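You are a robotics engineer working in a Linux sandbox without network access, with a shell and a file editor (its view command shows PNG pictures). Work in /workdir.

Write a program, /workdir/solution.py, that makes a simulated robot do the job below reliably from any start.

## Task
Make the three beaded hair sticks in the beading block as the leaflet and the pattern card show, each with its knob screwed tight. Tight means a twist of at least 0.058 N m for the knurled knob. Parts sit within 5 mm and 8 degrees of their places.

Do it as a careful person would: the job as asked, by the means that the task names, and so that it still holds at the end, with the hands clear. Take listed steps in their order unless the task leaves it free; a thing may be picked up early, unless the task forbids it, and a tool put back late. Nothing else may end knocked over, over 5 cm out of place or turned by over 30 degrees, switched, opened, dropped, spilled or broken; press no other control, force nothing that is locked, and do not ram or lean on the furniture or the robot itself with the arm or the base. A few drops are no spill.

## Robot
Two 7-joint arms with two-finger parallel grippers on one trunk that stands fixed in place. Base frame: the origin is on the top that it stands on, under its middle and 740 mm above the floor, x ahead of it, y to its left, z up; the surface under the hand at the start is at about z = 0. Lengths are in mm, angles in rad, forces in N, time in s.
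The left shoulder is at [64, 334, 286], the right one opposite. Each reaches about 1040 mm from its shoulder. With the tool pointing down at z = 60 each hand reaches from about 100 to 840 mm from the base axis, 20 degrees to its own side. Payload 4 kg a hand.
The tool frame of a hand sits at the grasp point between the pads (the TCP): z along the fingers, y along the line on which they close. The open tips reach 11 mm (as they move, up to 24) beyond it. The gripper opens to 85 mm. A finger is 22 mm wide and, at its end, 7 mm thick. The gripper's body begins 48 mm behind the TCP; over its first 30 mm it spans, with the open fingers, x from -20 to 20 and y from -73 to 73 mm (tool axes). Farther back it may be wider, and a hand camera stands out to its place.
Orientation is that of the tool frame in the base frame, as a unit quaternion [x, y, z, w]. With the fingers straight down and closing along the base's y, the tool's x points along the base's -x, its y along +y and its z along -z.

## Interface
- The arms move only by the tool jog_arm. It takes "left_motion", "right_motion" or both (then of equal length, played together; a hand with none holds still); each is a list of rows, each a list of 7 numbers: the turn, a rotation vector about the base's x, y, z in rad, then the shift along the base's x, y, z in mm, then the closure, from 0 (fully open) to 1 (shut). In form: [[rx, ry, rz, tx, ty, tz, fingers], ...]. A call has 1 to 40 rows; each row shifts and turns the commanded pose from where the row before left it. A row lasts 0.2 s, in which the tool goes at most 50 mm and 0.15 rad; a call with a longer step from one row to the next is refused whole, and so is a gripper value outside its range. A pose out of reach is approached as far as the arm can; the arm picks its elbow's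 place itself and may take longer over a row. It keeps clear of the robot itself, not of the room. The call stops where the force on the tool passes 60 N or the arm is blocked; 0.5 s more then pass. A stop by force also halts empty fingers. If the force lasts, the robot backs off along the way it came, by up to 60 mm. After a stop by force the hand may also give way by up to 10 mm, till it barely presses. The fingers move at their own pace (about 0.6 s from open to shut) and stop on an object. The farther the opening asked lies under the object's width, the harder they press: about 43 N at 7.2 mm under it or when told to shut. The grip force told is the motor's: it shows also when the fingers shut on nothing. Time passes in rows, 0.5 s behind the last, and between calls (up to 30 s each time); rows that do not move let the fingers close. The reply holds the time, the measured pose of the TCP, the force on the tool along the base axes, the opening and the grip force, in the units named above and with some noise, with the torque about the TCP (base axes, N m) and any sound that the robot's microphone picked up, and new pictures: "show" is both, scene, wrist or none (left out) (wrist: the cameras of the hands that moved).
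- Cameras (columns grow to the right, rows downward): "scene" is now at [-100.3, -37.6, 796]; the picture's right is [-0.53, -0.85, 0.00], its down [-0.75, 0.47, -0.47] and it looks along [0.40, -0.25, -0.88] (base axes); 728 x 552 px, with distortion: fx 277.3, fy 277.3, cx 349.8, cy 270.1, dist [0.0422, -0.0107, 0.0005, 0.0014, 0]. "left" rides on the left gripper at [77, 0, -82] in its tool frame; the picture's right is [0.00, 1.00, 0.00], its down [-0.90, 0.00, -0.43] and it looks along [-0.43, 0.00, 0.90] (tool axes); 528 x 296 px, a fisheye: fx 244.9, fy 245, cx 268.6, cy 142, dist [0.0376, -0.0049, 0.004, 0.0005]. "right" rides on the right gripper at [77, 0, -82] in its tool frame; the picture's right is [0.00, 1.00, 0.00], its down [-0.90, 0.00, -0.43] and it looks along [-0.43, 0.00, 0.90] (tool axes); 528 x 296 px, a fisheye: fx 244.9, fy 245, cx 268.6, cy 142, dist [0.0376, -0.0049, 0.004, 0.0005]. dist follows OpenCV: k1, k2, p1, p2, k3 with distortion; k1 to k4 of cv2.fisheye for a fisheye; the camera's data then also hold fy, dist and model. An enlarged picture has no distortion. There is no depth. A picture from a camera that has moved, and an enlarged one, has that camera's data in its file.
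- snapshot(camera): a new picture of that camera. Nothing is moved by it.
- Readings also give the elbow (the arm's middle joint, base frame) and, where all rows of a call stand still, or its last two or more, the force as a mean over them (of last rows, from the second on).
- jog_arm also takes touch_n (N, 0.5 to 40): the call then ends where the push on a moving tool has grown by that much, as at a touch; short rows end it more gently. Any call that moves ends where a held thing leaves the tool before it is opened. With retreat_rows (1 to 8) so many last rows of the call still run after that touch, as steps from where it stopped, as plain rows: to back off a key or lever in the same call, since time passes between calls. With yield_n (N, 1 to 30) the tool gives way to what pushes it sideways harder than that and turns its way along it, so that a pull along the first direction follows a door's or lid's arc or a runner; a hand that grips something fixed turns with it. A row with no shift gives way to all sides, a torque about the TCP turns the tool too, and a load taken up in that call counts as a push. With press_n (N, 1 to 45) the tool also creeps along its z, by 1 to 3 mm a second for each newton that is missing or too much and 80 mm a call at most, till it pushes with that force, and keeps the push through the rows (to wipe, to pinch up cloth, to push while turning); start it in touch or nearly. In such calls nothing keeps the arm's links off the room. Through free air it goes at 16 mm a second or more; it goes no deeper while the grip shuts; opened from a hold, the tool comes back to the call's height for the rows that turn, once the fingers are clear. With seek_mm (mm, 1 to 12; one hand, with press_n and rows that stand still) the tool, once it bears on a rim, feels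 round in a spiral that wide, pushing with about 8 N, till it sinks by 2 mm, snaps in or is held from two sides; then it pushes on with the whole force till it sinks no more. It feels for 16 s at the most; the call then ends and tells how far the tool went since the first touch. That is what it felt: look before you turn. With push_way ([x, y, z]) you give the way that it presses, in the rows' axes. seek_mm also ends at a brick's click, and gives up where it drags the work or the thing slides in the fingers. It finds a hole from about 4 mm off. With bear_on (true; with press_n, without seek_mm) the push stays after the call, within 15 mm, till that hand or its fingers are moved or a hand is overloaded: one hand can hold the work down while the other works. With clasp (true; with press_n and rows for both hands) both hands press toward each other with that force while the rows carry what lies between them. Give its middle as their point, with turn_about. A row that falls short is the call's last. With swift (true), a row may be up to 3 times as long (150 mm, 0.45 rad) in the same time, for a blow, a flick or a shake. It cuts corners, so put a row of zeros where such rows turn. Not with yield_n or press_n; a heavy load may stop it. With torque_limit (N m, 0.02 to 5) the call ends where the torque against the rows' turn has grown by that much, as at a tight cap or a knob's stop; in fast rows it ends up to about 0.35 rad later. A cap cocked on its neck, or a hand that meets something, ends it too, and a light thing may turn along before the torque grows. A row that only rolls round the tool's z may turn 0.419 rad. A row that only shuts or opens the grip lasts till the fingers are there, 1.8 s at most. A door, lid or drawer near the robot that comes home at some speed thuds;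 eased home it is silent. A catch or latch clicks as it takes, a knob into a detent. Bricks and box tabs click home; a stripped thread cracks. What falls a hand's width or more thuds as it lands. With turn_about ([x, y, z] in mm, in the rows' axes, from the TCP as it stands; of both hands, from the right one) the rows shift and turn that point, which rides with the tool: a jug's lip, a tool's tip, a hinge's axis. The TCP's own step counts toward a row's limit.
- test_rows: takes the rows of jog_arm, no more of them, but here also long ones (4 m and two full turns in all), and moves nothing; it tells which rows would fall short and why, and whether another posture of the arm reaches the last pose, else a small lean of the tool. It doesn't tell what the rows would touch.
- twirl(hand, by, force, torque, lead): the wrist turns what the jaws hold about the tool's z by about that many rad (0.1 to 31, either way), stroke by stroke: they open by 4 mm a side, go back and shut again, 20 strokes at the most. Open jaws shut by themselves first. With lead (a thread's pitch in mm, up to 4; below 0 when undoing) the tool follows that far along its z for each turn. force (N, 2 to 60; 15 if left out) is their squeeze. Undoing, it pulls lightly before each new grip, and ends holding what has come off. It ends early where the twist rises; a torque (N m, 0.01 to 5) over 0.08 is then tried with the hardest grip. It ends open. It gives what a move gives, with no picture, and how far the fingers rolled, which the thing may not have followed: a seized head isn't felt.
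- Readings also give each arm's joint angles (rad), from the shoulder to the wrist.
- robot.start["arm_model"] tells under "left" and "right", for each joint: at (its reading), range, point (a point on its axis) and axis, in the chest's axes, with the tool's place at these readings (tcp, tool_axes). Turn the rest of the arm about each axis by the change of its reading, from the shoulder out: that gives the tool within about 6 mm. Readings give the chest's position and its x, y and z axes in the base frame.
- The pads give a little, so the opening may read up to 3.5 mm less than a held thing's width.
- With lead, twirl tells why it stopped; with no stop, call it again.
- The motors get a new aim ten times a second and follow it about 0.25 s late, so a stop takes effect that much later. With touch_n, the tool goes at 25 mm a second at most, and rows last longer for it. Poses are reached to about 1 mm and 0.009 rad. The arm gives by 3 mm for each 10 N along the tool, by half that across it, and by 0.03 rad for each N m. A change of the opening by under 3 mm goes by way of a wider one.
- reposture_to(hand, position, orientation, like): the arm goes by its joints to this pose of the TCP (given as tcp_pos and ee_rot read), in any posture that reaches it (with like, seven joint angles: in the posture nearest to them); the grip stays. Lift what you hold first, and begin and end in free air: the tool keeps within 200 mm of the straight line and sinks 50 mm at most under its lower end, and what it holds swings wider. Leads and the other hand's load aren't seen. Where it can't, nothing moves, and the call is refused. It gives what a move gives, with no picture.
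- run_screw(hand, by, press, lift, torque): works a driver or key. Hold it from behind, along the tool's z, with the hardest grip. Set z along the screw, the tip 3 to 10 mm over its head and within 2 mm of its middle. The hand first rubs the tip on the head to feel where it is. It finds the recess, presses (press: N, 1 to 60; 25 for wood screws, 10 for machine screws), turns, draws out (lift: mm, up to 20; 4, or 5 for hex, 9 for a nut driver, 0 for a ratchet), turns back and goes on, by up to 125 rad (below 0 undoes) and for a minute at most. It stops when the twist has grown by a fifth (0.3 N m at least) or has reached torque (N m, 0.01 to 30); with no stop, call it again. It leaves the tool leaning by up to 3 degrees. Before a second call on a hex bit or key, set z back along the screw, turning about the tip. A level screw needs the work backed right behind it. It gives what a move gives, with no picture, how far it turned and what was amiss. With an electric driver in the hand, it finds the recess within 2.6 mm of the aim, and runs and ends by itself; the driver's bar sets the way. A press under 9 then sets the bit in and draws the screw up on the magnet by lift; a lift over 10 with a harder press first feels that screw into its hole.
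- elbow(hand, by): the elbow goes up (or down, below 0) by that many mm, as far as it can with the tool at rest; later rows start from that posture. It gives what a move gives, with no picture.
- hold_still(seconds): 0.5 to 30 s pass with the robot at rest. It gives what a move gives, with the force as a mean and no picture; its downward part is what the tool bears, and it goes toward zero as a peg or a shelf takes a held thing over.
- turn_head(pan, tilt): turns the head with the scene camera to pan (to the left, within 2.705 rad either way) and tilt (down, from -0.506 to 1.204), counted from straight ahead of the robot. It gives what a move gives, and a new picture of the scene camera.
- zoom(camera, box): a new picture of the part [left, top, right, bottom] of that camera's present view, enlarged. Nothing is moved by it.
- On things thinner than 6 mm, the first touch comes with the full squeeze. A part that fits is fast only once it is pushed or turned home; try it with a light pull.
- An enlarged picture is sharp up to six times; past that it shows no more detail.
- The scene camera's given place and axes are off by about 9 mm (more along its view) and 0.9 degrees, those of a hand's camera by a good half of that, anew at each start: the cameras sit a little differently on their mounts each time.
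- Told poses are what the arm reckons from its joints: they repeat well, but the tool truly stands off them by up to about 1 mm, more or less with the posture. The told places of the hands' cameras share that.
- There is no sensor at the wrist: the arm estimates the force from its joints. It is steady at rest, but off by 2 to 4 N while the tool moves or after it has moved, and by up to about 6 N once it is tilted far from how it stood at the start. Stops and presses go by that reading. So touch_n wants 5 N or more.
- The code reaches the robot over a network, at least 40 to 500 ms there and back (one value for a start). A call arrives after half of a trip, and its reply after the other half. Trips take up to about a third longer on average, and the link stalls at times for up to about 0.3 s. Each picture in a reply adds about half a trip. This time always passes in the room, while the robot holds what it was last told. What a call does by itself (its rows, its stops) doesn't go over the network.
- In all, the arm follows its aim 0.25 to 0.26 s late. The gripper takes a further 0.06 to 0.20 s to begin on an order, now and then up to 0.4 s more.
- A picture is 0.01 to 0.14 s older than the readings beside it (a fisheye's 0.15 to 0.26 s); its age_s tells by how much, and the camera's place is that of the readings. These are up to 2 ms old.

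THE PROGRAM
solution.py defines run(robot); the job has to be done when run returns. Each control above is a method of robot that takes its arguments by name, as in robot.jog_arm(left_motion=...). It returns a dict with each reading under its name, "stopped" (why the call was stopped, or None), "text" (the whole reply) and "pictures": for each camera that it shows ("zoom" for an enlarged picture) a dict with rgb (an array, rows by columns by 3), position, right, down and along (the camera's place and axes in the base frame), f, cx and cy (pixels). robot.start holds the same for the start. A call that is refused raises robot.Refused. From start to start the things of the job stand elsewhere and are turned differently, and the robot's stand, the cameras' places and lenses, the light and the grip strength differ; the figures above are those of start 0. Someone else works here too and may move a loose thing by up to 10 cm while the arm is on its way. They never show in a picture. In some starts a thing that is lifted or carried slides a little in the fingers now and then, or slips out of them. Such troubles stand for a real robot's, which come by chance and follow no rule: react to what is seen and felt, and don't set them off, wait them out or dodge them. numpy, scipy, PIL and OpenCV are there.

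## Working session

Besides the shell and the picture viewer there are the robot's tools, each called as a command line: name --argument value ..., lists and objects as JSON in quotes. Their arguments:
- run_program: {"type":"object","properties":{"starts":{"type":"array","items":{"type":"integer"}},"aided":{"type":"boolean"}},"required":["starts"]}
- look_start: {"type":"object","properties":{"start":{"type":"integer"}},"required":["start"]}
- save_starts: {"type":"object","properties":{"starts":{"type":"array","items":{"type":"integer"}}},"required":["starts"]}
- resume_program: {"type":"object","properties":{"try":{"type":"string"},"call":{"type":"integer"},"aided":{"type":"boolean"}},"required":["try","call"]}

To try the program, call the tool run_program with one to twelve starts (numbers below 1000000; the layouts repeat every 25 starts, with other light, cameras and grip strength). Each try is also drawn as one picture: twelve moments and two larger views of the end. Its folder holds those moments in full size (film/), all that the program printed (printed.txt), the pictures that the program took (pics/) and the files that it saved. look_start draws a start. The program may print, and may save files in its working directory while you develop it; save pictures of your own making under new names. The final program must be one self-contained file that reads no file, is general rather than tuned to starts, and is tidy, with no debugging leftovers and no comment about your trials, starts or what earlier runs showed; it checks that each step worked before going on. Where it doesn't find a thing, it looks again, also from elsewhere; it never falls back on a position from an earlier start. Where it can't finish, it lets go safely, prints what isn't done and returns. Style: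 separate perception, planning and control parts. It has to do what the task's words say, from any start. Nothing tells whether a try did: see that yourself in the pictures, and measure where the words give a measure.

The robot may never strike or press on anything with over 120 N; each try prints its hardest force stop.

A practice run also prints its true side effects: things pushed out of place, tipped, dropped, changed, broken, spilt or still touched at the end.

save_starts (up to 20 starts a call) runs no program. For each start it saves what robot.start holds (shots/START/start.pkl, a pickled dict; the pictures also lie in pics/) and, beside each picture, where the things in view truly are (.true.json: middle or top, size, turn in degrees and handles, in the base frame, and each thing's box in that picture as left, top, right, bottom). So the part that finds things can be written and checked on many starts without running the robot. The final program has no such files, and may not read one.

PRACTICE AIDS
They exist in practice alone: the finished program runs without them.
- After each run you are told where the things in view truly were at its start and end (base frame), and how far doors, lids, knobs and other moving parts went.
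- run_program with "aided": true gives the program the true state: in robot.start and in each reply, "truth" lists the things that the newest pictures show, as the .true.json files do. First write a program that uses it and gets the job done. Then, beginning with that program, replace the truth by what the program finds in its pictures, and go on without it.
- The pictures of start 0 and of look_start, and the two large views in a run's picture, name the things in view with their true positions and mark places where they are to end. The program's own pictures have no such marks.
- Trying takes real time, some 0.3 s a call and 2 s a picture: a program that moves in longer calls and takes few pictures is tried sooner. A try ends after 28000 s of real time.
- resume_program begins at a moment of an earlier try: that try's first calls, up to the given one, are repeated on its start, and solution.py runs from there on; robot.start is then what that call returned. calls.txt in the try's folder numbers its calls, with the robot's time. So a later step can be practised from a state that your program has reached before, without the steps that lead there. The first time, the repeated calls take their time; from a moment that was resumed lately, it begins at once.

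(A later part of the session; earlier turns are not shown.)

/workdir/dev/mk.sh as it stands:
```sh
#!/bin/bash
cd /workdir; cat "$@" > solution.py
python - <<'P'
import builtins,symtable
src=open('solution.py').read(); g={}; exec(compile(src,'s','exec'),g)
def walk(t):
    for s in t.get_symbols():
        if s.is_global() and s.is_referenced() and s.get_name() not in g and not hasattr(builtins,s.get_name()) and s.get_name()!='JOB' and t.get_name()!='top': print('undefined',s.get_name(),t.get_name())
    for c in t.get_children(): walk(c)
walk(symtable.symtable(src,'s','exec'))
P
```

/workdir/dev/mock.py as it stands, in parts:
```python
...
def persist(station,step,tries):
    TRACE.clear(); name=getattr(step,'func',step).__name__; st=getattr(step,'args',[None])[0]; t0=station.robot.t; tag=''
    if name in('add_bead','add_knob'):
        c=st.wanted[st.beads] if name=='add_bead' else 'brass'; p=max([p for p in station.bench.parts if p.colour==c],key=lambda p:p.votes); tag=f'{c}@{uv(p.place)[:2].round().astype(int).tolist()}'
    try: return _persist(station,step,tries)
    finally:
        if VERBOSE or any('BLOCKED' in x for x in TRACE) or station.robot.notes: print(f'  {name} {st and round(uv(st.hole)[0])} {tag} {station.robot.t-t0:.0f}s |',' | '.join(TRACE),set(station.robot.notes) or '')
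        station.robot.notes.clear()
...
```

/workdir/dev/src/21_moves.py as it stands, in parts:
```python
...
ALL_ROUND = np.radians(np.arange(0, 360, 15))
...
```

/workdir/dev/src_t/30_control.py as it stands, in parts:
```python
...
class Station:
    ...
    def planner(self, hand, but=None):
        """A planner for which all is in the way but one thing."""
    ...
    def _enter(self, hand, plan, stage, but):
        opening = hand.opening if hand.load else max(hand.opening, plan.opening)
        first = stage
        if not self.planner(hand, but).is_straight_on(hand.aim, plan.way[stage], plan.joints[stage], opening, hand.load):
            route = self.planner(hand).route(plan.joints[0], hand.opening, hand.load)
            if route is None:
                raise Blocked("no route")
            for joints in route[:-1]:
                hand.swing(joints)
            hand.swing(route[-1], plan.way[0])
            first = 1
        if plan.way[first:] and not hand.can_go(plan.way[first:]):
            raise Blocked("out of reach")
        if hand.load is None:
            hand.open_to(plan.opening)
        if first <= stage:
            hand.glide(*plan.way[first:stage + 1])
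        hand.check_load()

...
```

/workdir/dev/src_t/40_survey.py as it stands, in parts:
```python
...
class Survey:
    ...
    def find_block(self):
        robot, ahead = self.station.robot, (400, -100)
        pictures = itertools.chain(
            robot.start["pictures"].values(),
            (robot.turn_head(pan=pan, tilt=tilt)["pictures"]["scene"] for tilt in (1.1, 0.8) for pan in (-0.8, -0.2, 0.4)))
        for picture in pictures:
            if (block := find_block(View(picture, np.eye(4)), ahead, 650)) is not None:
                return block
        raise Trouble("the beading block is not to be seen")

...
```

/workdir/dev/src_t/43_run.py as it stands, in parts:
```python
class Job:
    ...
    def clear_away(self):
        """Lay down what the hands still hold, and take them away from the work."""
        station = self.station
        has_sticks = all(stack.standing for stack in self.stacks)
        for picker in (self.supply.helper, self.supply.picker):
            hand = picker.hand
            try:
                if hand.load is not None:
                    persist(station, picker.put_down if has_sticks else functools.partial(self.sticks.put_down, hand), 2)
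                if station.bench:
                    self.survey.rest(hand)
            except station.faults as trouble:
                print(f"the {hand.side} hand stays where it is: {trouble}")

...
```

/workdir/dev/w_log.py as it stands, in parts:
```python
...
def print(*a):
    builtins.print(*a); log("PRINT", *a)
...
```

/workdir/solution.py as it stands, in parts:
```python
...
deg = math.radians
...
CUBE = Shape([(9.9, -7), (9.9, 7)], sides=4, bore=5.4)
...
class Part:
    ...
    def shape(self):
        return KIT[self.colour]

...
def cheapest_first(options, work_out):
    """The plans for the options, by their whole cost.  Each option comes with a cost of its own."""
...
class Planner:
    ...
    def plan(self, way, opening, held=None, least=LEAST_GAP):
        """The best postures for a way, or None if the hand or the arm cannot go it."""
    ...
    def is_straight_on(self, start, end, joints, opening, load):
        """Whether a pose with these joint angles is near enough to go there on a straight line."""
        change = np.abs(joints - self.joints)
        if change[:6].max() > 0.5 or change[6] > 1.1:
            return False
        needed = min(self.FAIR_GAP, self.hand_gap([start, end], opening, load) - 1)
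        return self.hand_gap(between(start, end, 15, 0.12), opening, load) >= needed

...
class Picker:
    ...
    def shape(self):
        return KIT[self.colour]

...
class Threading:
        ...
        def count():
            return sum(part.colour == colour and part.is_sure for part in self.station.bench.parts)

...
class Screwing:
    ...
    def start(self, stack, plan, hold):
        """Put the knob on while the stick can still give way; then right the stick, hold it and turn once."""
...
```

```bash
cd /workdir; cat dev/src/21_moves.py dev/src/13_model.py
```

```text
# ---- The ways of the hands -----------------------------------------------------------

HOVER, NEAR, PUSH = 170.0, 55.0, 45.0
STICK_OPENING = 28.0
ALL_ROUND = np.radians(np.arange(0, 360, 15))


def approach(pose):
    return [backed(pose, HOVER), backed(pose, NEAR), pose]


def plans_to(planner, poses, opening):
    """Plans for any one of the poses."""
    return cheapest_first([(0.0, ([pose], opening)) for pose in poses], planner.plan)


def lean_cost(lean):
    return 0.0 if lean == 0 else 6 + 4 * abs(lean)


def look_plans(planner, place, opening):
    """Plans for a look down at a place, by choice from where the hand can go on to it."""
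    def work_out(facing, lean):
        pose = tool_pose(place + 30 * UP, facing, lean)
        way = approach(pose)
        eye = (way[0] @ CAMERA_MOUNT)[:3, 3]
        if not in_plain_sight(eye, place, planner.solids):
            return None
        plan = planner.plan(way, opening)
        if plan is None and (plan := planner.plan(way[:1], opening)):
            plan.cost += 12
        return plan

    return cheapest_first([(lean_cost(lean), (facing, lean)) for facing in ALL_ROUND[::2]
                           for lean in np.radians([0, 20, -20, 40, -35])], work_out)


def is_upright(pose):
    return tilt_of(pose) < 0.12


def standing_lean(shape, held):
    """The tool's lean at which a held part stands upright, or None if none near a fit lean does that."""
    for x, y, z in [held[:3, 2]] + [-held[:3, 2]] * (not shape.has_top):
        lean = math.atan2(x, -z)
        if abs(y) < 0.2 and deg(-65) < lean < deg(91):
            return lean
    return None


def settling_leans(shape, held):
    """The leans at which a held part settles upright when it is let go.

    Each has a cost, for the part's tilt and for its fall if the fingertips reach the table before it.
    """
    exact, found = standing_lean(shape, held), []
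    for short in () if exact is None else np.radians([0, 10, 21]):
        lean = exact - np.sign(exact) * short
        if deg(-50) < lean < deg(61) and (short == 0 or short < abs(exact) - deg(20)):
            x, _, z = held[:3, 3]
            tips = (finger_reach(shape.width) - z) * math.cos(lean) + x * math.sin(lean) + 11 * abs(math.sin(lean))
            rim = shape.height / 2 * math.cos(short) + shape.width / 2 * math.sin(short)
            found.append((10 * short + max(tips + 0.5 - rim, 0), lean))
    return found


def is_square(shape, held):
    """Whether a held part stands straight in the fingers, with the pads flat on its sides."""
    spin = wrap(azimuth(held[:3, 0]) - math.pi / 2, shape.pitch)
    return abs(held[2, 2]) > 0.995 and (shape.is_round or abs(spin) < 0.05)


def sides_of(shape, pose):
    """From where a part can be taken: a cost, the tool's facing and the width between the pads."""
    if not is_upright(pose):
        across = shape.width if shape is CUBE else 2 * shape.radius
        return [(0, azimuth(pose[:3, 2]) + k * math.pi / 2, width)
                for k, width in enumerate([across, shape.height] * 2) if k % 2 == 0 or tilt_of(pose) > 1.4]
    if shape.is_round:
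        return [(0, facing, shape.width) for facing in ALL_ROUND]
    offs = wrap(ALL_ROUND, shape.pitch)
    return [(0 if abs(off) < 0.05 else 12, azimuth(pose[:3, 0]) + math.pi / 2 + facing,
             2 * shape.radius * math.cos(shape.pitch / 2 - abs(off))) for facing, off in zip(ALL_ROUND, offs)]


def grasp_plans(planner, fit):
    """Plans to take a part.  The best hold it square; the next best let it be stood up."""
    shape, pose = fit.shape, fit.pose
    low = 3.0 * (shape.has_top and is_upright(pose))
    grip_point = carry(pose, (0, 0, -low))

    def purpose_cost(facing, lean):
        if not settling_leans(shape, inverse(tool_pose(grip_point, facing, lean)) @ pose):
            return 40 + lean_cost(lean)
        return lean_cost(lean) if is_upright(pose) else 2 * abs(lean)

    def work_out(facing, lean, roll, width):
        level = tool_pose(grip_point, facing, lean)
        tool = moved(level, turn=roll * level[:3, 0])
        span = width + shape.height * abs(math.sin(roll))

        def gripping(offset, depth):
            return tool @ frame((-offset, 0, depth - finger_reach(width)))

        def held_by(grip):
            return inverse(grip) @ tool @ inverse(level) @ pose

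        def is_off_the_floor(grip):
            return planner.hand_gap(grip, span, floors_only=True) >= planner.FAIR_GAP

        grips = []
        for offset in (0, 3.5, -3.5, 7, -7) if lean == 0 else -np.sign(lean) * np.array([3.5, 6, 8]):
            depths = [depth for depth in np.arange(5, -low - 0.1, -0.5) if is_off_the_floor(gripping(offset, depth))]
            grips += [(0.25 * abs(offset) + 0.4 * (5 - depth) - 3 * min(depth, 0) + 0.25 * (12 - play),
                       gripping(offset, depth), span + play)
                      for depth in depths[:5:4] for play in (12, 7)]
        if not is_upright(pose):
            grips = [(cost + min(settling_leans(shape, held_by(grip)), default=[0])[0], grip, opening)
                     for cost, grip, opening in grips]
        grips = [(cost + planner.tightness(gap), cost, grip, opening) for cost, grip, opening in grips
                 if (gap := planner.hand_gap(grip, opening)) >= planner.LEAST_GAP]
        for _, cost, grip, opening in sorted(grips, key=lambda entry: entry[0])[:2]:
            if plan := planner.plan(approach(grip), opening, held_by(grip)):
                plan.cost += cost
                return plan
        return None

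    def is_roomy(facing, lean, roll, width):
        """A quick look at the hand's bulk, before its fingers are placed."""
        level = tool_pose(grip_point, facing, lean)
        return planner.hand_gap(backed(moved(level, turn=roll * level[:3, 0]), 40), width) > -12

    options = [(cost + purpose_cost(facing, lean) + 14 * (roll != 0), (facing, lean, roll, width))
               for cost, facing, width in sides_of(shape, pose) for roll in np.radians([0, 12, -12])
               for lean in np.radians([0, 12, -12, 25, -25, 36, -35, 48, 58])]
    return cheapest_first(options, lambda *option: work_out(*option) if is_roomy(*option) else None)


def pushing_plans(planner, part):
    """Plans to push a part with the shut fingers, out of a corner or along a side towards open ground."""
    things, radius = planner.solids + planner.floors[1:], part.shape.radius

    def room(way, distance):
        point = part.place + distance * heading(way)
        return min(60, *(solid.distance(point) for solid in things))

    def work_out(way, aside, facing, lean, roll):
        level = tool_pose(part.place + carry(frame((0, 0, 0), heading(way)), (-radius - 16, aside, 0)), facing, lean)
        start = backed(moved(level, turn=roll * level[:3, 0]), finger_reach(0))
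        stroke = [moved(start, distance * heading(way)) for distance in np.linspace(0, PUSH + 6, 4)]
        rise = (planner.FAIR_GAP + 1 - planner.hand_gap(stroke, 0, floors_only=True)) * UP
        start, end = moved(stroke[0], rise), moved(stroke[-1], rise)
        if planner.hand_gap([start, end], 0) < planner.LEAST_GAP:
            return None
        return planner.plan([*approach(start), end], 0)

    ways = [(-0.5 * room(way, PUSH) - 0.2 * room(way, 3 * PUSH), way) for way in ALL_ROUND
            if min(room(way, distance) for distance in np.linspace(5, PUSH, 8)) > min(radius, room(way, 0) - 1)]
    return cheapest_first([(cost + abs(aside) + 6 * abs(lean) + 8 * abs(roll), (way, aside, facing, lean, roll))
                           for cost, way in ways for aside in (0, 6, -6) for facing in ALL_ROUND[::2]
                           for lean in np.radians([0, 25, -25, 50]) for roll in np.radians([0, 30, -30])], work_out)


def free_spots(bench, planner, taker, near):
    """Bare places on the table, each with a cost, that one arm reaches and from which `taker` lifts straight up."""
    spots = grid(bench.block, (-60, 420), (-190, 130), 10).reshape(-1, 3)
    gaps = np.min([solid.distance(spots + height * UP) - room for solid in planner.solids + planner.floors[1:]
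                   for height, room in ((10, 0), (150, 30))], axis=0)
    own, other = (norm((spots - arm.shoulder)[:, :2], axis=1) for arm in (planner.arm, taker))
    costs = (0.3 * np.maximum(70 - gaps, 0) + 0.1 * np.abs(np.clip(other, 320, 580) - other)
             + 0.2 * np.maximum(own - 760, 0) + 0.005 * norm(spots - near, axis=1))
    chosen = []
    for k in np.argsort(costs):
        if len(chosen) < 6 and gaps[k] > 22 and all(apart(spots[k], spot) > 40 for _, spot in chosen):
            chosen.append((costs[k], spots[k]))
    return chosen


def laying_plans(planner, spots, shape, held, present, opening):
    """Plans to put a held part down at one of the spots: upright, or else with the tool's `present` lean."""
    def work_out(spot, facing, lean):
        tool = tool_pose(spot, facing, lean)
        axis = abs((tool @ held)[2, 2])
        height = shape.height / 2 * axis + shape.width / 2 * math.sqrt(max(1 - axis ** 2, 0))
        tool = moved(tool, spot + (height + 0.5) * UP - carry(tool, held[:3, 3]))
        fall = max(planner.FAIR_GAP - 0.5 - planner.hand_gap(tool, shape.width, floors_only=True), 0)
        if fall > 14:
            return None
        return planner.plan([moved(tool, (fall + rise) * UP) for rise in (110, 15, 0)], opening, held)

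    leans = [(60.0, present), *settling_leans(shape, held)]
    return cheapest_first([(cost + lean_price, (spot, facing, lean)) for cost, spot in spots
                           for facing in ALL_ROUND[::2] for lean_price, lean in leans], work_out)


CLEARANCE = 27.0
WRIST_ANGLES, FIRST_TURN = np.linspace(-2.46, 2.46, 61), 3.45
KNOB_OPENING = KNOB.width + 22


def free_rolls(planner, pose, wrist):
    """How far a hand round a knob can roll on (below 0) and back, from a pose with the wrist at that angle.

    Where something is in the way of a whole turn, the strokes end well before it.
    """
    turns = WRIST_ANGLES - wrist
    gaps = np.array([planner.hand_gap(moved(pose, turn=turn * UP), KNOB_OPENING) for turn in turns])
    rolled = zip(turns, gaps > (4 if gaps.min() > 4 else 7))
    arcs = [[turn for turn, _ in run] for is_free, run in itertools.groupby(rolled, lambda entry: entry[1]) if is_free]
    arc = min(arcs, key=lambda arc: np.abs(arc).min(), default=[0.0])
    return arc[0], arc[-1]


def over_pin(shape, held, facing, tip, rise):
    """The tool pose that has a held part upright, with its underside `rise` above a pin's tip."""
    tool = tool_pose(tip, facing, standing_lean(shape, held))
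    return moved(tool, tip + (rise + shape.height / 2) * UP - carry(tool, held[:3, 3]))


def threading_plans(planner, bench, stack, shape, held, opening):
    """Plans to bring a held part down a pin.  Faceted beads are turned as the leaflet shows them."""
    row = azimuth(bench.block[:3, 0])
    facings = ALL_ROUND if shape.is_round else row + (shape is CUBE) * math.pi / 4 + shape.pitch * np.arange(shape.sides)

    def work_out(facing, depth):
        plan = planner.plan([over_pin(shape, held, facing, stack.tip, rise)
                             for rise in (CLEARANCE + 35, CLEARANCE, -depth)], opening, held)
        if plan and shape is KNOB:
            on, back = free_rolls(planner, plan.way[-1], plan.joints[-1, 6])
            plan.cost += 2 * abs(on + min(back - on, FIRST_TURN)) + 20 / (back - on + 0.1) + 20 * max(on, -back, 0)
        return plan

    depths = [THREAD_RUN + 3] if shape is KNOB else np.arange(stack.bare + 4, 12, -8)
    return cheapest_first([(3.0 * k, (facing, depth)) for facing in facings for k, depth in enumerate(depths)], work_out)


def stick_grasp_plans(planner, stick, sequel_cost):
    """Plans to take a lying stick, by choice by its collar and with the camera towards its pin.

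    The fingers keep beside the cradle; on the table they take it with their lower corner.
    `sequel_cost` tells how a pose in the fingers suits what follows; it is None for one that does not.
    """
    is_raised, sequels = stick[2, 3] > 2 * COLLAR, {}

    def work_out(along, way, lean, roll):
        level = tool_pose(carry(stick, (0, 0, along)), azimuth(way * stick[:3, 2]), way * lean)
        tool, offset = moved(level, turn=roll * stick[:3, 2]), 5 if is_raised else 6 * np.sign(lean)
        for depth in np.arange(8, 1.4, -0.5):
            grip = tool @ frame((way * offset, 0, depth - finger_reach(2 * COLLAR)))
            if planner.hand_gap(grip, STICK_OPENING, floors_only=True) >= planner.FAIR_GAP + 0.5:
                plan = planner.plan(approach(grip), STICK_OPENING, inverse(grip) @ stick)
                if plan and (along, way, lean) not in sequels:
                    sequels[along, way, lean] = sequel_cost(plan.held)
                if plan is None or sequels[along, way, lean] is None:
                    return None
                plan.cost += sequels[along, way, lean] + 2 * max(4 - depth, 0)
                return plan
        return None

    return cheapest_first([(40 * (way < 0) - 2 * along + 3 * abs(roll) + 6 * abs(lean + deg(20)), (along, way, lean, roll))
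                           for along in ((0,) if is_raised else (0, -24, -70)) for way in (1, -1)
                           for lean in np.radians([0, -10, -20, -30, 12, 25])
                           for roll in np.radians([0, 12, -12, 22, -22, 32, -32])], work_out)


def stick_laying_plans(planner, bench, held, suits):
    """Plans to lay a held stick on the bare table, at a pose that `suits`; the most open places come first."""
    def room(stick):
        return least_gap(stick_box(stick).balls(10)[:, :3], COLLAR, planner.solids + planner.floors[1:])

    sticks = [frame(spot + COLLAR * UP, UP, heading(way)) for way in ALL_ROUND[::3]
              for spot in grid(bench.block, (-180, 100), (-160, 130), 35).reshape(-1, 3)]
    for stick in sorted((stick for stick in sticks if room(stick) > 15), key=room, reverse=True):
        tool = stick @ inverse(held)
        fall = max(planner.FAIR_GAP - planner.hand_gap(tool, 2 * COLLAR, floors_only=True), 0)
        plan = planner.plan([moved(tool, (fall + rise) * UP) for rise in (130, 20, 0)], STICK_OPENING, held)
        if plan and suits(stick):
            yield plan


def over_hole(held, facing, hole, rise):
    """The tool pose that has a held stick upright, with its point `rise` above a hole."""
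    fingers = np.cross(held[:3, 2], np.cross(UP, held[:3, 2]))
    return frame(hole + (rise - POINT) * UP, heading(facing)) @ inverse(frame(held[:3, 3], fingers, held[:3, 2]))


def standing_plans(planner, hole, held):
    """Plans to put a held stick into a hole, to draw the open hand away and to raise it."""
    def work_out(facing):
        way = [over_hole(held, facing, hole, rise) for rise in (75, 18, -HOLE_DEPTH - 2)]
        return planner.plan(way + [moved(way[-1], rise * UP - 30 * heading(facing)) for rise in (10, 125)],
                            STICK_OPENING, held)

    return cheapest_first([(0.0, (facing,)) for facing in np.radians(np.arange(0, 360, 7.5))], work_out)


def standing_cost(planner, hole, held):
    """The cost of taking a held stick to a hole and standing it there, or None if that cannot be done."""
    return next((plan.cost for plan in itertools.islice(standing_plans(planner, hole, held), 4)
                 if planner.route(plan.joints[0], 2 * COLLAR, stick_box(held))), None)


def holding_plans(planner, stack, behind):
    """Plans to hold a standing stick by its shaft, from about the azimuth `behind`.

    By choice the hand lies so flat, with its camera below, that the other one can turn all round above it.
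    Before a near leaflet it stands steeper, grips nearer to its tips, and may use up some of its margins.
    """
    def work_out(facing, lean, steep):
        grip = backed(tool_pose(stack.hole + (30 - steep / 4) * UP, facing, deg(-lean)), 8 + steep / 2.4)
        near = backed(grip, 32 - steep / 2)
        return planner.plan([moved(near, 45 * heading(facing) + 150 * UP), near, grip], SHAFT_WIDTH + 13, least=-3)

    leans = [(lean, max(45 - lean, 0)) for lean in (52, 48, 45, 42, 39, 36, 33)]
    return cheapest_first([(abs(turn) + 0.07 * abs(lean - 48) + 8 * (steep > 0) + steep, (behind + turn, lean, steep))
                           for turn in np.radians(np.arange(-75, 76, 3.75)) for lean, steep in leans], work_out)


# ---- What is known of the bench ------------------------------------------------------

@dataclass(eq=False)
class Stack:
    """A hole of the block, and what has been built in it."""
    hole: np.ndarray
    wanted: tuple = ()
    standing: bool = False
    beads: int = 0
    capped: bool = False
    tight: bool = False

    @property
    def tip(self):
        return at_height(self.hole, tip_height(self.hole))

    @property
    def bare(self):
        """The length of pin above the beads."""
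        return TIP - COLLAR - sum(KIT[colour].height for colour in self.wanted[:self.beads])

    @property
    def seat(self):
        """The height at which the next part comes to rest."""
        return self.tip[2] - self.bare

    def solids(self):
        """The stick is loose in its hole, so these leave room for its lean."""
        collar = self.tip - (TIP - COLLAR) * UP
        top = self.tip + (6 if self.capped else -6) * UP
        return [Box.rod(self.hole, collar, 8), Box.rod(collar, top, 15)] if self.standing else []

    def undone(self):
        """What is still to do here, in words."""
        beads = [f"the {colour} bead is not on" for colour in self.wanted[self.beads:]]
        return ["it is not in the block"] * (not self.standing) + beads + ["its knob is not tight"] * (not self.tight)


@dataclass
class Bench:
    block: np.ndarray
    stacks: list = field(default_factory=list)
    boards: list = field(default_factory=list)
    mat: Mat = None
    parts: list = field(default_factory=list)
    sticks: list = field(default_factory=list)
    cradle: list = field(default_factory=list)

    SPAN = (-450, 680), (-320, 300)

    @property
    def empty_holes(self):
        return sum(not stack.standing for stack in self.stacks)

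    def area(self, step):
        return grid(self.block, *self.SPAN, step)

    def pose(self, x, y, z, facing, lean=0):
        """A tool pose in the block's frame, with its angles in degrees."""
        return self.block @ tool_pose((x, y, z), deg(facing), deg(lean))

    def table(self):
        return Box.spanning(self.block, (-1500, -1500, -100), (1500, 1500, 0))

    def block_top(self, step):
        return grid(moved(self.block, BLOCK_SIZE[2] * UP), *np.outer(BLOCK_SIZE[:2] / 2 + 10, (-1, 1)), step)

    def block_box(self):
        return Box(moved(self.block, BLOCK_SIZE[2] / 2 * UP), BLOCK_SIZE / 2, pad=0.5)

    def tall_things(self, but=None):
        """What can hide a part, other than the block.  Until both boards are found, all behind it may be one."""
        feet = Box(moved(self.block, 2.5 * UP), (BLOCK_SIZE[0] / 2 + 22, 11, 2.5), pad=2)
        solids = [feet, *(board.box() for board in self.boards)]
        if len(self.boards) < 2:
            solids.append(Box.spanning(self.block, (-450, 130, 0), (700, 450, 280)))
        solids += [solid for stack in self.stacks if stack is not but for solid in stack.solids()]
        solids += [stick.box() for stick in self.sticks if stick is not but]
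        return solids + ([] if but in self.sticks and self.in_cradle(but) else self.cradle)

    def in_cradle(self, stick):
        middle = at_height(carry(stick.pose, (0, 0, POINT / 2)), CRADLE_HEIGHT)
        return any(box.distance(middle) < 0 for box in self.cradle)

    def obstacles(self, but=None):
        """All that a hand keeps clear of, other than the table, the mat and the block."""
        pegs = [Box.rod(peg - 2 * UP, peg + 2 * UP, 2.5) for peg in (self.mat.pegs if self.mat else ())]
        parts = [part.box() for part in self.parts if part is not but and part.is_sure]
        return self.tall_things(but) + pegs + parts

    def note(self, parts):
        """Add the parts that are not known yet."""
        self.parts += [part for part in parts if all(apart(part.place, known.place) > 14 for known in self.parts)]

    def forget(self, part):
        self.parts = [known for known in self.parts if known is not part]
```

```bash
cd /workdir; python - <<'P'
def rep(p,a,b):
    s=open(p).read(); assert s.count(a)==1,(p,a); open(p,'w').write(s.replace(a,b))
rep('dev/src/21_moves.py','''    facings = ALL_ROUND if shape.is_round else row + (shape is CUBE) * math.pi / 4 + shape.pitch * np.arange(shape.sides)
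''','''    first = row + (shape is CUBE) * math.pi / 4
    facings = ALL_ROUND if shape.is_round else first + shape.pitch * np.arange(shape.sides)
''')
rep('dev/src/21_moves.py','''    return cheapest_first([(3.0 * k, (facing, depth)) for facing in facings for k, depth in enumerate(depths)], work_out)
''','''    options = [(3.0 * k, (facing, depth)) for facing in facings for k, depth in enumerate(depths)]
    return cheapest_first(options, work_out)
''')
rep('dev/src/21_moves.py','''    return cheapest_first([(40 * (way < 0) - 2 * along + 3 * abs(roll) + 6 * abs(lean + deg(20)), (along, way, lean, roll))
                           for along in ((0,) if is_raised else (0, -24, -70)) for way in (1, -1)
                           for lean in np.radians([0, -10, -20, -30, 12, 25])
                           for roll in np.radians([0, 12, -12, 22, -22, 32, -32])], work_out)
''','''    options = [(40 * (way < 0) - 2 * along + 3 * abs(roll) + 6 * abs(lean + deg(20)), (along, way, lean, roll))
               for along in ((0,) if is_raised else (0, -24, -70)) for way in (1, -1)
               for lean in np.radians([0, -10, -20, -30, 12, 25]) for roll in np.radians([0, 12, -12, 22, -22, 32, -32])]
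    return cheapest_first(options, work_out)
'''.replace("25]) for roll","25])\n               for roll"))
rep('dev/src/30_control.py','''        first = stage
        if not self.planner(hand, but).is_straight_on(hand.aim, plan.way[stage], plan.joints[stage], opening, hand.load):
''','''        first, planner = stage, self.planner(hand, but)
        if not planner.is_straight_on(hand.aim, plan.way[stage], plan.joints[stage], opening, hand.load):
''')
rep('dev/src/40_survey.py','''        pictures = itertools.chain(
            robot.start["pictures"].values(),
            (robot.turn_head(pan=pan, tilt=tilt)["pictures"]["scene"] for tilt in (1.1, 0.8) for pan in (-0.8, -0.2, 0.4)))
        for picture in pictures:
''','''        further = (robot.turn_head(pan=pan, tilt=tilt)["pictures"]["scene"]
                   for tilt in (1.1, 0.8) for pan in (-0.8, -0.2, 0.4))
        for picture in itertools.chain(robot.start["pictures"].values(), further):
''')
rep('dev/src/43_run.py','''            hand = picker.hand
            try:
                if hand.load is not None:
                    persist(station, picker.put_down if has_sticks else functools.partial(self.sticks.put_down, hand), 2)
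''','''            hand = picker.hand
            put_down = picker.put_down if has_sticks else functools.partial(self.sticks.put_down, hand)
            try:
                if hand.load is not None:
                    persist(station, put_down, 2)
''')
P
dev/mk.sh dev/src/*.py; awk 'length>120' solution.py | wc -l; rm -rf dev/src_041; cp -r dev/src dev/src_041; diff -r dev/src_037 dev/src | grep -c '^[<>]'
python - <<'P'
import ast,re
src=open('/workdir/solution.py').read(); t=ast.parse(src)
names=set()
for n in ast.walk(t):
    if isinstance(n,(ast.FunctionDef,ast.ClassDef)): names.add(n.name)
    if isinstance(n,ast.Name) and isinstance(n.ctx,ast.Store): names.add(n.id)
    if isinstance(n,ast.Attribute) and isinstance(n.ctx,ast.Store): names.add(n.attr)
print([n for n in names if len(re.findall(r'\b'+re.escape(n)+r'\b',src))<2])
print(re.findall(r'.*(?:open\(|print\(|truth|start \d|trial).*',src))
P
sed -n 1,60p dev/mock.py; ls dev/t_*.py
```

```text
0
129
[]
['        trial = moved(pose, change[:3], change[3:])', '        found, sought = zip(*(edge_match(shape, trial, *pair) for pair in zip(views, maps)))', '        return Fit(shape, trial, float(np.sum(found)), sum(sought))', '        rough = max(slides, key=lambda trial: sweep(shape, trial, view, 0).evidence - 0.5 * norm(trial - pose))', '    slides.sort(key=lambda trial: norm(trial - pose) - sum(sweep(STICK, trial, view, 0).evidence for view in views))', '    fit = best_of(refine(STICK, trial, views, freedoms, stiffness=0.3) for trial in [pose, *slides[:3]])', '            print(f"trying again: {trouble}")', '                print(f"the {hand.side} hand stays where it is: {trouble}")', '            print("not done: none of the sticks is begun")', '            print(f"stick {number} is not done: {\', \'.join(undone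)}" if undone else f"stick {number} is done")', '        print(f"giving up: {trouble}")']
exec(open('/workdir/dev/lib.py').read())
import types, traceback
class Refused(Exception): pass
class MockRobot:
    Refused=Refused
    def __init__(s):
        s.start=dict(START0); s.arm={k:Arm(START0,k) for k in('left','right')}; s.fine={k:Arm(START0,k) for k in('left','right')}
        for a in s.fine.values(): a.SWIVELS=np.arange(-1.5,1.5,.02)[:,None]
        s.q={k:np.array(START0['arm_model'][k]['at']) for k in s.arm}; s.pose={k:s.arm[k].place(s.q[k])[2][0] for k in s.arm}; s.open={k:85. for k in s.arm}; s.t=0; s.notes=[]
        s.start.update(s.reply()); s.start['pictures']={k:pic(f'/workdir/start0/pics/000_{k}') for k in s.arm}
        for k in s.arm:
            c=s.pose[k]@frame((77,0,-82),(0,1,0),(-.43,0,.9)); s.start['pictures'][k].update(position=c[:3,3],right=c[:3,0],along=c[:3,2])
    def reply(s):
        r={'stopped':None,'t':s.t}
        for k in s.arm: r.update({k+'_ee_rot':Rotation.from_matrix(s.pose[k][:3,:3]).as_quat(),k+'_tcp_pos':s.pose[k][:3,3].copy(),k+'_joint angles':s.q[k].copy(),k+'_opening':s.open[k],k+'_ft_force':np.zeros(3),k+'_grasp_force':25})
        return r
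    def follow(s,k,rows):
        p,q,P=s.pose[k],s.q[k],[]
        for r in rows:
            g=moved(p,r[3:6],r[:3]); P+=between(p,g,40,.3); p=g
        a=s.fine[k]; J=a.postures(np.array(P)); ok=True
        for i in range(len(P)):
            c=J[:,i]; d=np.sum((c-q)**2,1)+1e3*(a.slack(c).min(1)<0); q2=c[np.argmin(d)]; ok&=d.min()<4; q=q2
        return p,q,ok
    def jog_arm(s,left_motion=None,right_motion=None,**o):
        k='left' if left_motion else 'right'; rows=np.array(left_motion or right_motion); assert len(rows)<=40
        assert norm(rows[:,3:6],axis=1).max()<=50 and (norm(rows[:,:3],axis=1).max()<=.15 or np.abs(rows[:,:2]).max()<1e-6)
        s.pose[k],s.q[k],ok=s.follow(k,rows); s.open[k]=85*(1-rows[-1,6]) if rows[-1,6]<1 else s.width[k]; s.t+=.2*len(rows)+.8
        if not ok: s.notes.append('jog limit '+k)
        return s.reply()
    def test_rows(s,left_motion=None,right_motion=None):
        return {'text':'ok' if s.follow('left' if left_motion else 'right',np.array(left_motion or right_motion))[2] else 'short'}
    def reposture_to(s,hand,position,orientation,like):
        s.t+=1.5+3*np.abs(np.array(like)-s.q[hand]).max(); s.q[hand]=np.array(like); p=np.eye(4); p[:3,:3]=Rotation.from_quat(orientation).as_matrix(); p[:3,3]=position; s.pose[hand]=p; return s.reply()
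    def hold_still(s,seconds): return s.reply()
    def twirl(s,**k): s.open['right']=21; return {**s.reply(),'stopped':'twist'}
    width={'left':12,'right':14}
def load_bench(s):
    d=pickle.load(open(f'/workdir/dev/bench{s}.pkl','rb'))
    b=Bench(d['block'],[Stack(*x) for x in d['stacks']],[Board(*x) for x in d['boards']],Mat(d['mat']),[Part(*x) for x in d['parts'] if x[2]>2 or (x[0]=='brass' and x[2]>1)],[Stick(*x) for x in d['sticks']])
    b.cradle=[x.cradle() for x in b.sticks]; return b
TRUE={}
def true_fit(part,mat):
    if part not in TRUE:
        z=MAT_HEIGHT*(mat.inside(part.place)>0); sh=part.shape; rng=np.random.default_rng(int(part.place[0]*10))
        lying=rng.random()<LYING and part.votes<100
        TRUE[part]=Fit(sh,frame(at_height(part.place,z+sh.width/2),UP,heading(rng.random()*6.28)) if lying else frame(at_height(part.place,z+sh.height/2),heading(rng.random()*6.28)),1,1)
    return TRUE[part]
LYING=0
def measure_part(part,views,mat): return part.colour,true_fit(part,mat)
def measure_stick(st,views): return st.pose if uv(st.pose[:3,3])[0]>215 else frame(W(191.5,min((-32,-80,-128),key=lambda v:abs(v-uv(st.pose[:3,3])[1])),20),UP,W(1,0,0))
def measure_held(shape,e,tool,view): return Fit(shape,e,1,1)
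def measure_held_stick(e,tool,views): return Fit(STICK,e,1,1)
def measure_tip(view,hole,bare): return at_height(hole,tip_height(hole))+(3,-3,0)
Hand._picture=lambda s,*a,**k: types.SimpleNamespace(told=s.pose@CAMERA_MOUNT,eye=(s.pose@CAMERA_MOUNT)[:3,3])
Hand.enlarge=lambda s,*a: s._picture()
Hand.look=lambda s: s._picture()
Survey.note_parts_around=lambda *a:None
Threading.is_on_pin=lambda *a:True
def locate(shape,guesses,views,reach): return Fit(shape,guesses[0][0],1,1)
dev/t_39.py
dev/t_40.py
dev/t_6.py
dev/t_64.py
dev/t_b.py
dev/t_back.py
dev/t_c.py
dev/t_cal.py
dev/t_cal2.py
dev/t_col.py
dev/t_cube.py
dev/t_cube2.py
dev/t_cube3.py
dev/t_edge.py
dev/t_feas.py
dev/t_g.py
dev/t_gap.py
dev/t_hand.py
dev/t_held.py
dev/t_hold.py
dev/t_hold2.py
dev/t_hold3.py
dev/t_hold4.py
dev/t_k2.py
dev/t_k3.py
dev/t_lay.py
dev/t_leaf.py
dev/t_lie.py
dev/t_m.py
dev/t_map.py
dev/t_mis.py
dev/t_mount.py
dev/t_mount2.py
dev/t_onblock.py
dev/t_pairs.py
dev/t_push.py
dev/t_relay.py
dev/t_relay2.py
dev/t_relay3.py
dev/t_rep.py
dev/t_rep2.py
dev/t_roll.py
dev/t_roll2.py
dev/t_s.py
dev/t_sk.py
dev/t_sk2.py
dev/t_st.py
dev/t_sticks.py
dev/t_sv.py
dev/t_sv2.py
dev/t_sv3.py
dev/t_tipfar.py
dev/t_tk.py
```

```bash
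cd /workdir; grep -n '\btried\b' dev/src/*.py | head; sed -i 's/\btrial\b/tried/g' dev/src/*.py; dev/mk.sh dev/src/*.py; grep -n '\btried\b' solution.py; sed -n 60,120p dev/mock.py; ls dev/bench*.pkl
```

```text
432:        tried = moved(pose, change[:3], change[3:])
433:        found, sought = zip(*(edge_match(shape, tried, *pair) for pair in zip(views, maps)))
434:        return Fit(shape, tried, float(np.sum(found)), sum(sought))
872:        rough = max(slides, key=lambda tried: sweep(shape, tried, view, 0).evidence - 0.5 * norm(tried - pose))
972:    slides.sort(key=lambda tried: norm(tried - pose) - sum(sweep(STICK, tried, view, 0).evidence for view in views))
974:    fit = best_of(refine(STICK, tried, views, freedoms, stiffness=0.3) for tried in [pose, *slides[:3]])
def locate(shape,guesses,views,reach): return Fit(shape,guesses[0][0],1,1)
def is_shown(*a): return True
def measure_gap(*a): return 0
Screwing.resists_pull=lambda s:True
def _grip(s,least,most): s.robot.width[s.side]=most; s.jog([[0,0,0,0,0,0,1]]); return True
Hand.grip=_grip
_reach=Station.reach; TRACE=[]
def reach(s,hand,plans,stage=0,but=None):
    t=time.time(); t0=s.robot.t; who=sys._getframe(1).f_code.co_name
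    try: p=_reach(s,hand,plans,stage,but)
    except Blocked: TRACE.append(f'{who}:BLOCKED[{time.time()-t:.1f}]'); raise
    e=p.way[-1] if who!='insert' else p.way[2]; pl=s.planner(hand,but)
    lean=math.degrees(math.atan2(e[2,0],-e[2,2])); face=math.degrees(wrap(azimuth(e[:3,0]*math.cos(deg(lean))+e[:3,2]*math.sin(deg(lean)))-azimuth(s.bench.block[:3,0])))
    TRACE.append(f'{who}:f{face:.0f} l{lean:.0f} c{p.cost:.0f} g{pl.hand_gap(e,p.opening):.0f} z{e[2,3]:.0f} {s.robot.t-t0:.0f}s'+(f' [cpu{time.time()-t:.1f}]' if time.time()-t>1.5 else ''))
    return p
Station.reach=reach
_persist=persist
def persist(station,step,tries):
    TRACE.clear(); name=getattr(step,'func',step).__name__; st=getattr(step,'args',[None])[0]; t0=station.robot.t; tag=''
    if name in('add_bead','add_knob'):
        c=st.wanted[st.beads] if name=='add_bead' else 'brass'; p=max([p for p in station.bench.parts if p.colour==c],key=lambda p:p.votes); tag=f'{c}@{uv(p.place)[:2].round().astype(int).tolist()}'
    try: return _persist(station,step,tries)
    finally:
        if VERBOSE or any('BLOCKED' in x for x in TRACE) or station.robot.notes: print(f'  {name} {st and round(uv(st.hole)[0])} {tag} {station.robot.t-t0:.0f}s |',' | '.join(TRACE),set(station.robot.notes) or '')
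        station.robot.notes.clear()
VERBOSE=True
def simulate(b):
    robot=MockRobot(); job=Job(robot); job.station.bench=b
    def run():
        for h in(job.station.left,job.station.right): h.glide(moved(h.aim,40*UP)); job.survey.rest(h)
        list(job.survey.visit(job.station.left,Survey.HOLE_STATIONS['left'][-1:]))
    job.survey.run=run
    try: job.build()
    except Trouble as e: print('GAVE UP',e)
    job.clear_away(); return job
if __name__=='__main__':
    VERBOSE=sys.argv[1]=='v'
    for s in map(int,sys.argv[2:]):
        t=time.time(); print('== layout',s); job=simulate(load_bench(s)); print('   sim',round(job.station.robot.t),'cpu',round(time.time()-t))
dev/bench0.pkl
dev/bench1.pkl
dev/bench10.pkl
dev/bench11.pkl
dev/bench2.pkl
dev/bench3.pkl
dev/bench4.pkl
dev/bench5.pkl
dev/bench6.pkl
dev/bench7.pkl
dev/bench8.pkl
dev/bench9.pkl
```

```bash
cd /workdir; (time timeout 200 python dev/mock.py v 1 2>&1 | cut -c1-220 | tail -24); md5sum solution.py; rm -rf dev/src_041; cp -r dev/src dev/src_041; cp solution.py dev/final_041.py
```

```text
== layout 1
  run None  26s | go_to:f0 l0 c2 g40 z430 10s | go_to:f-90 l-30 c2 g40 z240 7s | go_to:f55 l10 c2 g40 z150 7s 
  stand 505  36s | take:f-0 l-10 c6 g9 z35 6s [cpu2.0] | take:f0 l-10 c5 g9 z35 1s [cpu1.8] | take:f0 l-10 c5 g9 z35 1s [cpu2.4] | insert:f-15 l80 c2 g40 z117 11s | insert:f-15 l80 c1 g40 z117 1s 
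  stand 430  39s | take:f-0 l-10 c6 g9 z35 9s [cpu2.4] | take:f0 l-10 c4 g9 z34 1s | take:f0 l-10 c4 g9 z34 1s [cpu2.3] | insert:f-22 l80 c3 g27 z117 11s | insert:f-22 l80 c1 g27 z117 1s 
  stand 355  42s | take:f0 l-20 c4 g9 z34 12s [cpu3.4] | take:f0 l-20 c2 g10 z34 1s | take:f0 l-20 c2 g10 z34 1s | insert:f-30 l70 c3 g40 z119 12s | insert:f-30 l70 c1 g40 z119 1s 
  add_bead 355 teal@[737, -219] 37s | go_to:f0 l0 c3 g40 z430 10s | take:f-45 l0 c1 g20 z37 3s | take:f-35 l0 c1 g9 z26 2s | take:f-35 l0 c1 g9 z26 1s | come_over:f45 l0 c12 g26 z163 4s 
  add_bead 430 purple@[569, -87] 28s | take:f-15 l0 c2 g9 z37 5s | take:f-15 l0 c1 g7 z26 2s | take:f-15 l0 c2 g7 z26 1s | come_over:f30 l0 c2 g23 z139 2s 
  add_bead 505 white@[405, -147] 55s | take:f-15 l-35 c10 g20 z39 5s | take:f0 l-25 c13 g9 z28 4s [cpu3.6] | take:f15 l-25 c13 g9 z28 1s [cpu3.6] | put_down:f45 l-25 c5 g10 z29 5s | take:f15 l0 c1 g18 z35 3s | take:f15 l
  add_bead 355 white@[654, 35] 26s | take:f15 l0 c1 g14 z39 3s | take:f30 l0 c2 g7 z26 2s | take:f30 l0 c2 g7 z26 1s | come_over:f30 l0 c6 g36 z161 4s 
  add_bead 430 yellow@[864, -83] 31s | take:f-15 l0 c2 g7 z37 6s | take:f-14 l0 c2 g9 z26 1s | take:f-14 l0 c2 g9 z26 1s | come_over:f0 l0 c2 g33 z153 5s 
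  add_bead 505 blue@[339, 53] 36s | take:f15 l0 c3 g13 z37 4s | take:f140 l0 c4 g9 z26 9s | take:f140 l0 c3 g9 z26 1s | come_over:f45 l0 c2 g24 z148 4s 
  add_bead 355 pink@[913, -28] 32s | take:f15 l0 c2 g20 z37 7s | take:f15 l0 c1 g9 z26 2s [cpu1.6] | take:f15 l0 c1 g9 z26 1s [cpu1.5] | come_over:f15 l0 c3 g40 z162 6s 
  add_bead 430 teal@[686, -47] 27s | take:f-15 l0 c1 g16 z45 5s | take:f-15 l0 c1 g9 z34 2s | take:f-15 l0 c1 g9 z34 1s | come_over:f45 l0 c1 g27 z165 3s 
  add_bead 505 green@[549, -127] 27s | take:f15 l0 c2 g16 z37 4s | take:f-3 l0 c2 g9 z26 4s | take:f-3 l0 c2 g9 z26 1s | come_over:f0 l0 c1 g40 z162 1s 
  add_bead 355 yellow@[610, 33] 23s | take:f15 l0 c1 g12 z37 3s | take:f23 l0 c2 g6 z26 1s | take:f23 l0 c2 g6 z26 1s | come_over:f60 l0 c2 g24 z176 3s 
  add_bead 430 red@[816, 37] 29s | take:f15 l0 c2 g20 z37 6s | take:f15 l0 c2 g9 z26 2s [cpu1.5] | take:f15 l0 c2 g9 z26 1s | come_over:f30 l0 c2 g40 z179 5s 
  add_bead 505 pink@[525, 48] 22s | take:f15 l0 c1 g16 z37 3s | take:f15 l0 c1 g9 z26 2s | take:f15 l0 c1 g9 z26 1s | come_over:f0 l0 c1 g40 z174 1s 
  add_knob 355 brass@[888, -121] 150s | take:f-15 l0 c2 g20 z37 6s | take:f-15 l0 c2 g9 z26 2s [cpu1.6] | take:f-15 l0 c2 g9 z26 1s [cpu1.5] | go_to:f0 l0 c1 g40 z90 4s | add_knob:f105 l-45 c2 g10 z86 8s [cpu1.6] | come_
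  add_knob 430 brass@[649, -246] 152s | go_to:f0 l0 c1 g40 z450 5s | take:f-45 l0 c1 g20 z37 3s | take:f-45 l0 c2 g9 z26 2s | take:f-45 l0 c2 g9 z26 1s | go_to:f-30 l0 c1 g40 z90 2s | add_knob:f101 l-45 c2 g10 z86 7s | c
  add_knob 505 brass@[716, 34] 156s | go_to:f0 l0 c1 g40 z450 6s | take:f-15 l0 c2 g17 z37 5s | take:f-15 l0 c2 g9 z26 2s | take:f-30 l0 c2 g9 z26 1s [cpu1.5] | go_to:f-60 l0 c1 g40 z90 2s | add_knob:f101 l-45 c3 g10 z86
   sim 979 cpu 81
903bcc208d85522c82dc381d5543d60b  solution.py
real	1m21.048s
user	1m11.769s
sys	0m0.504s
```

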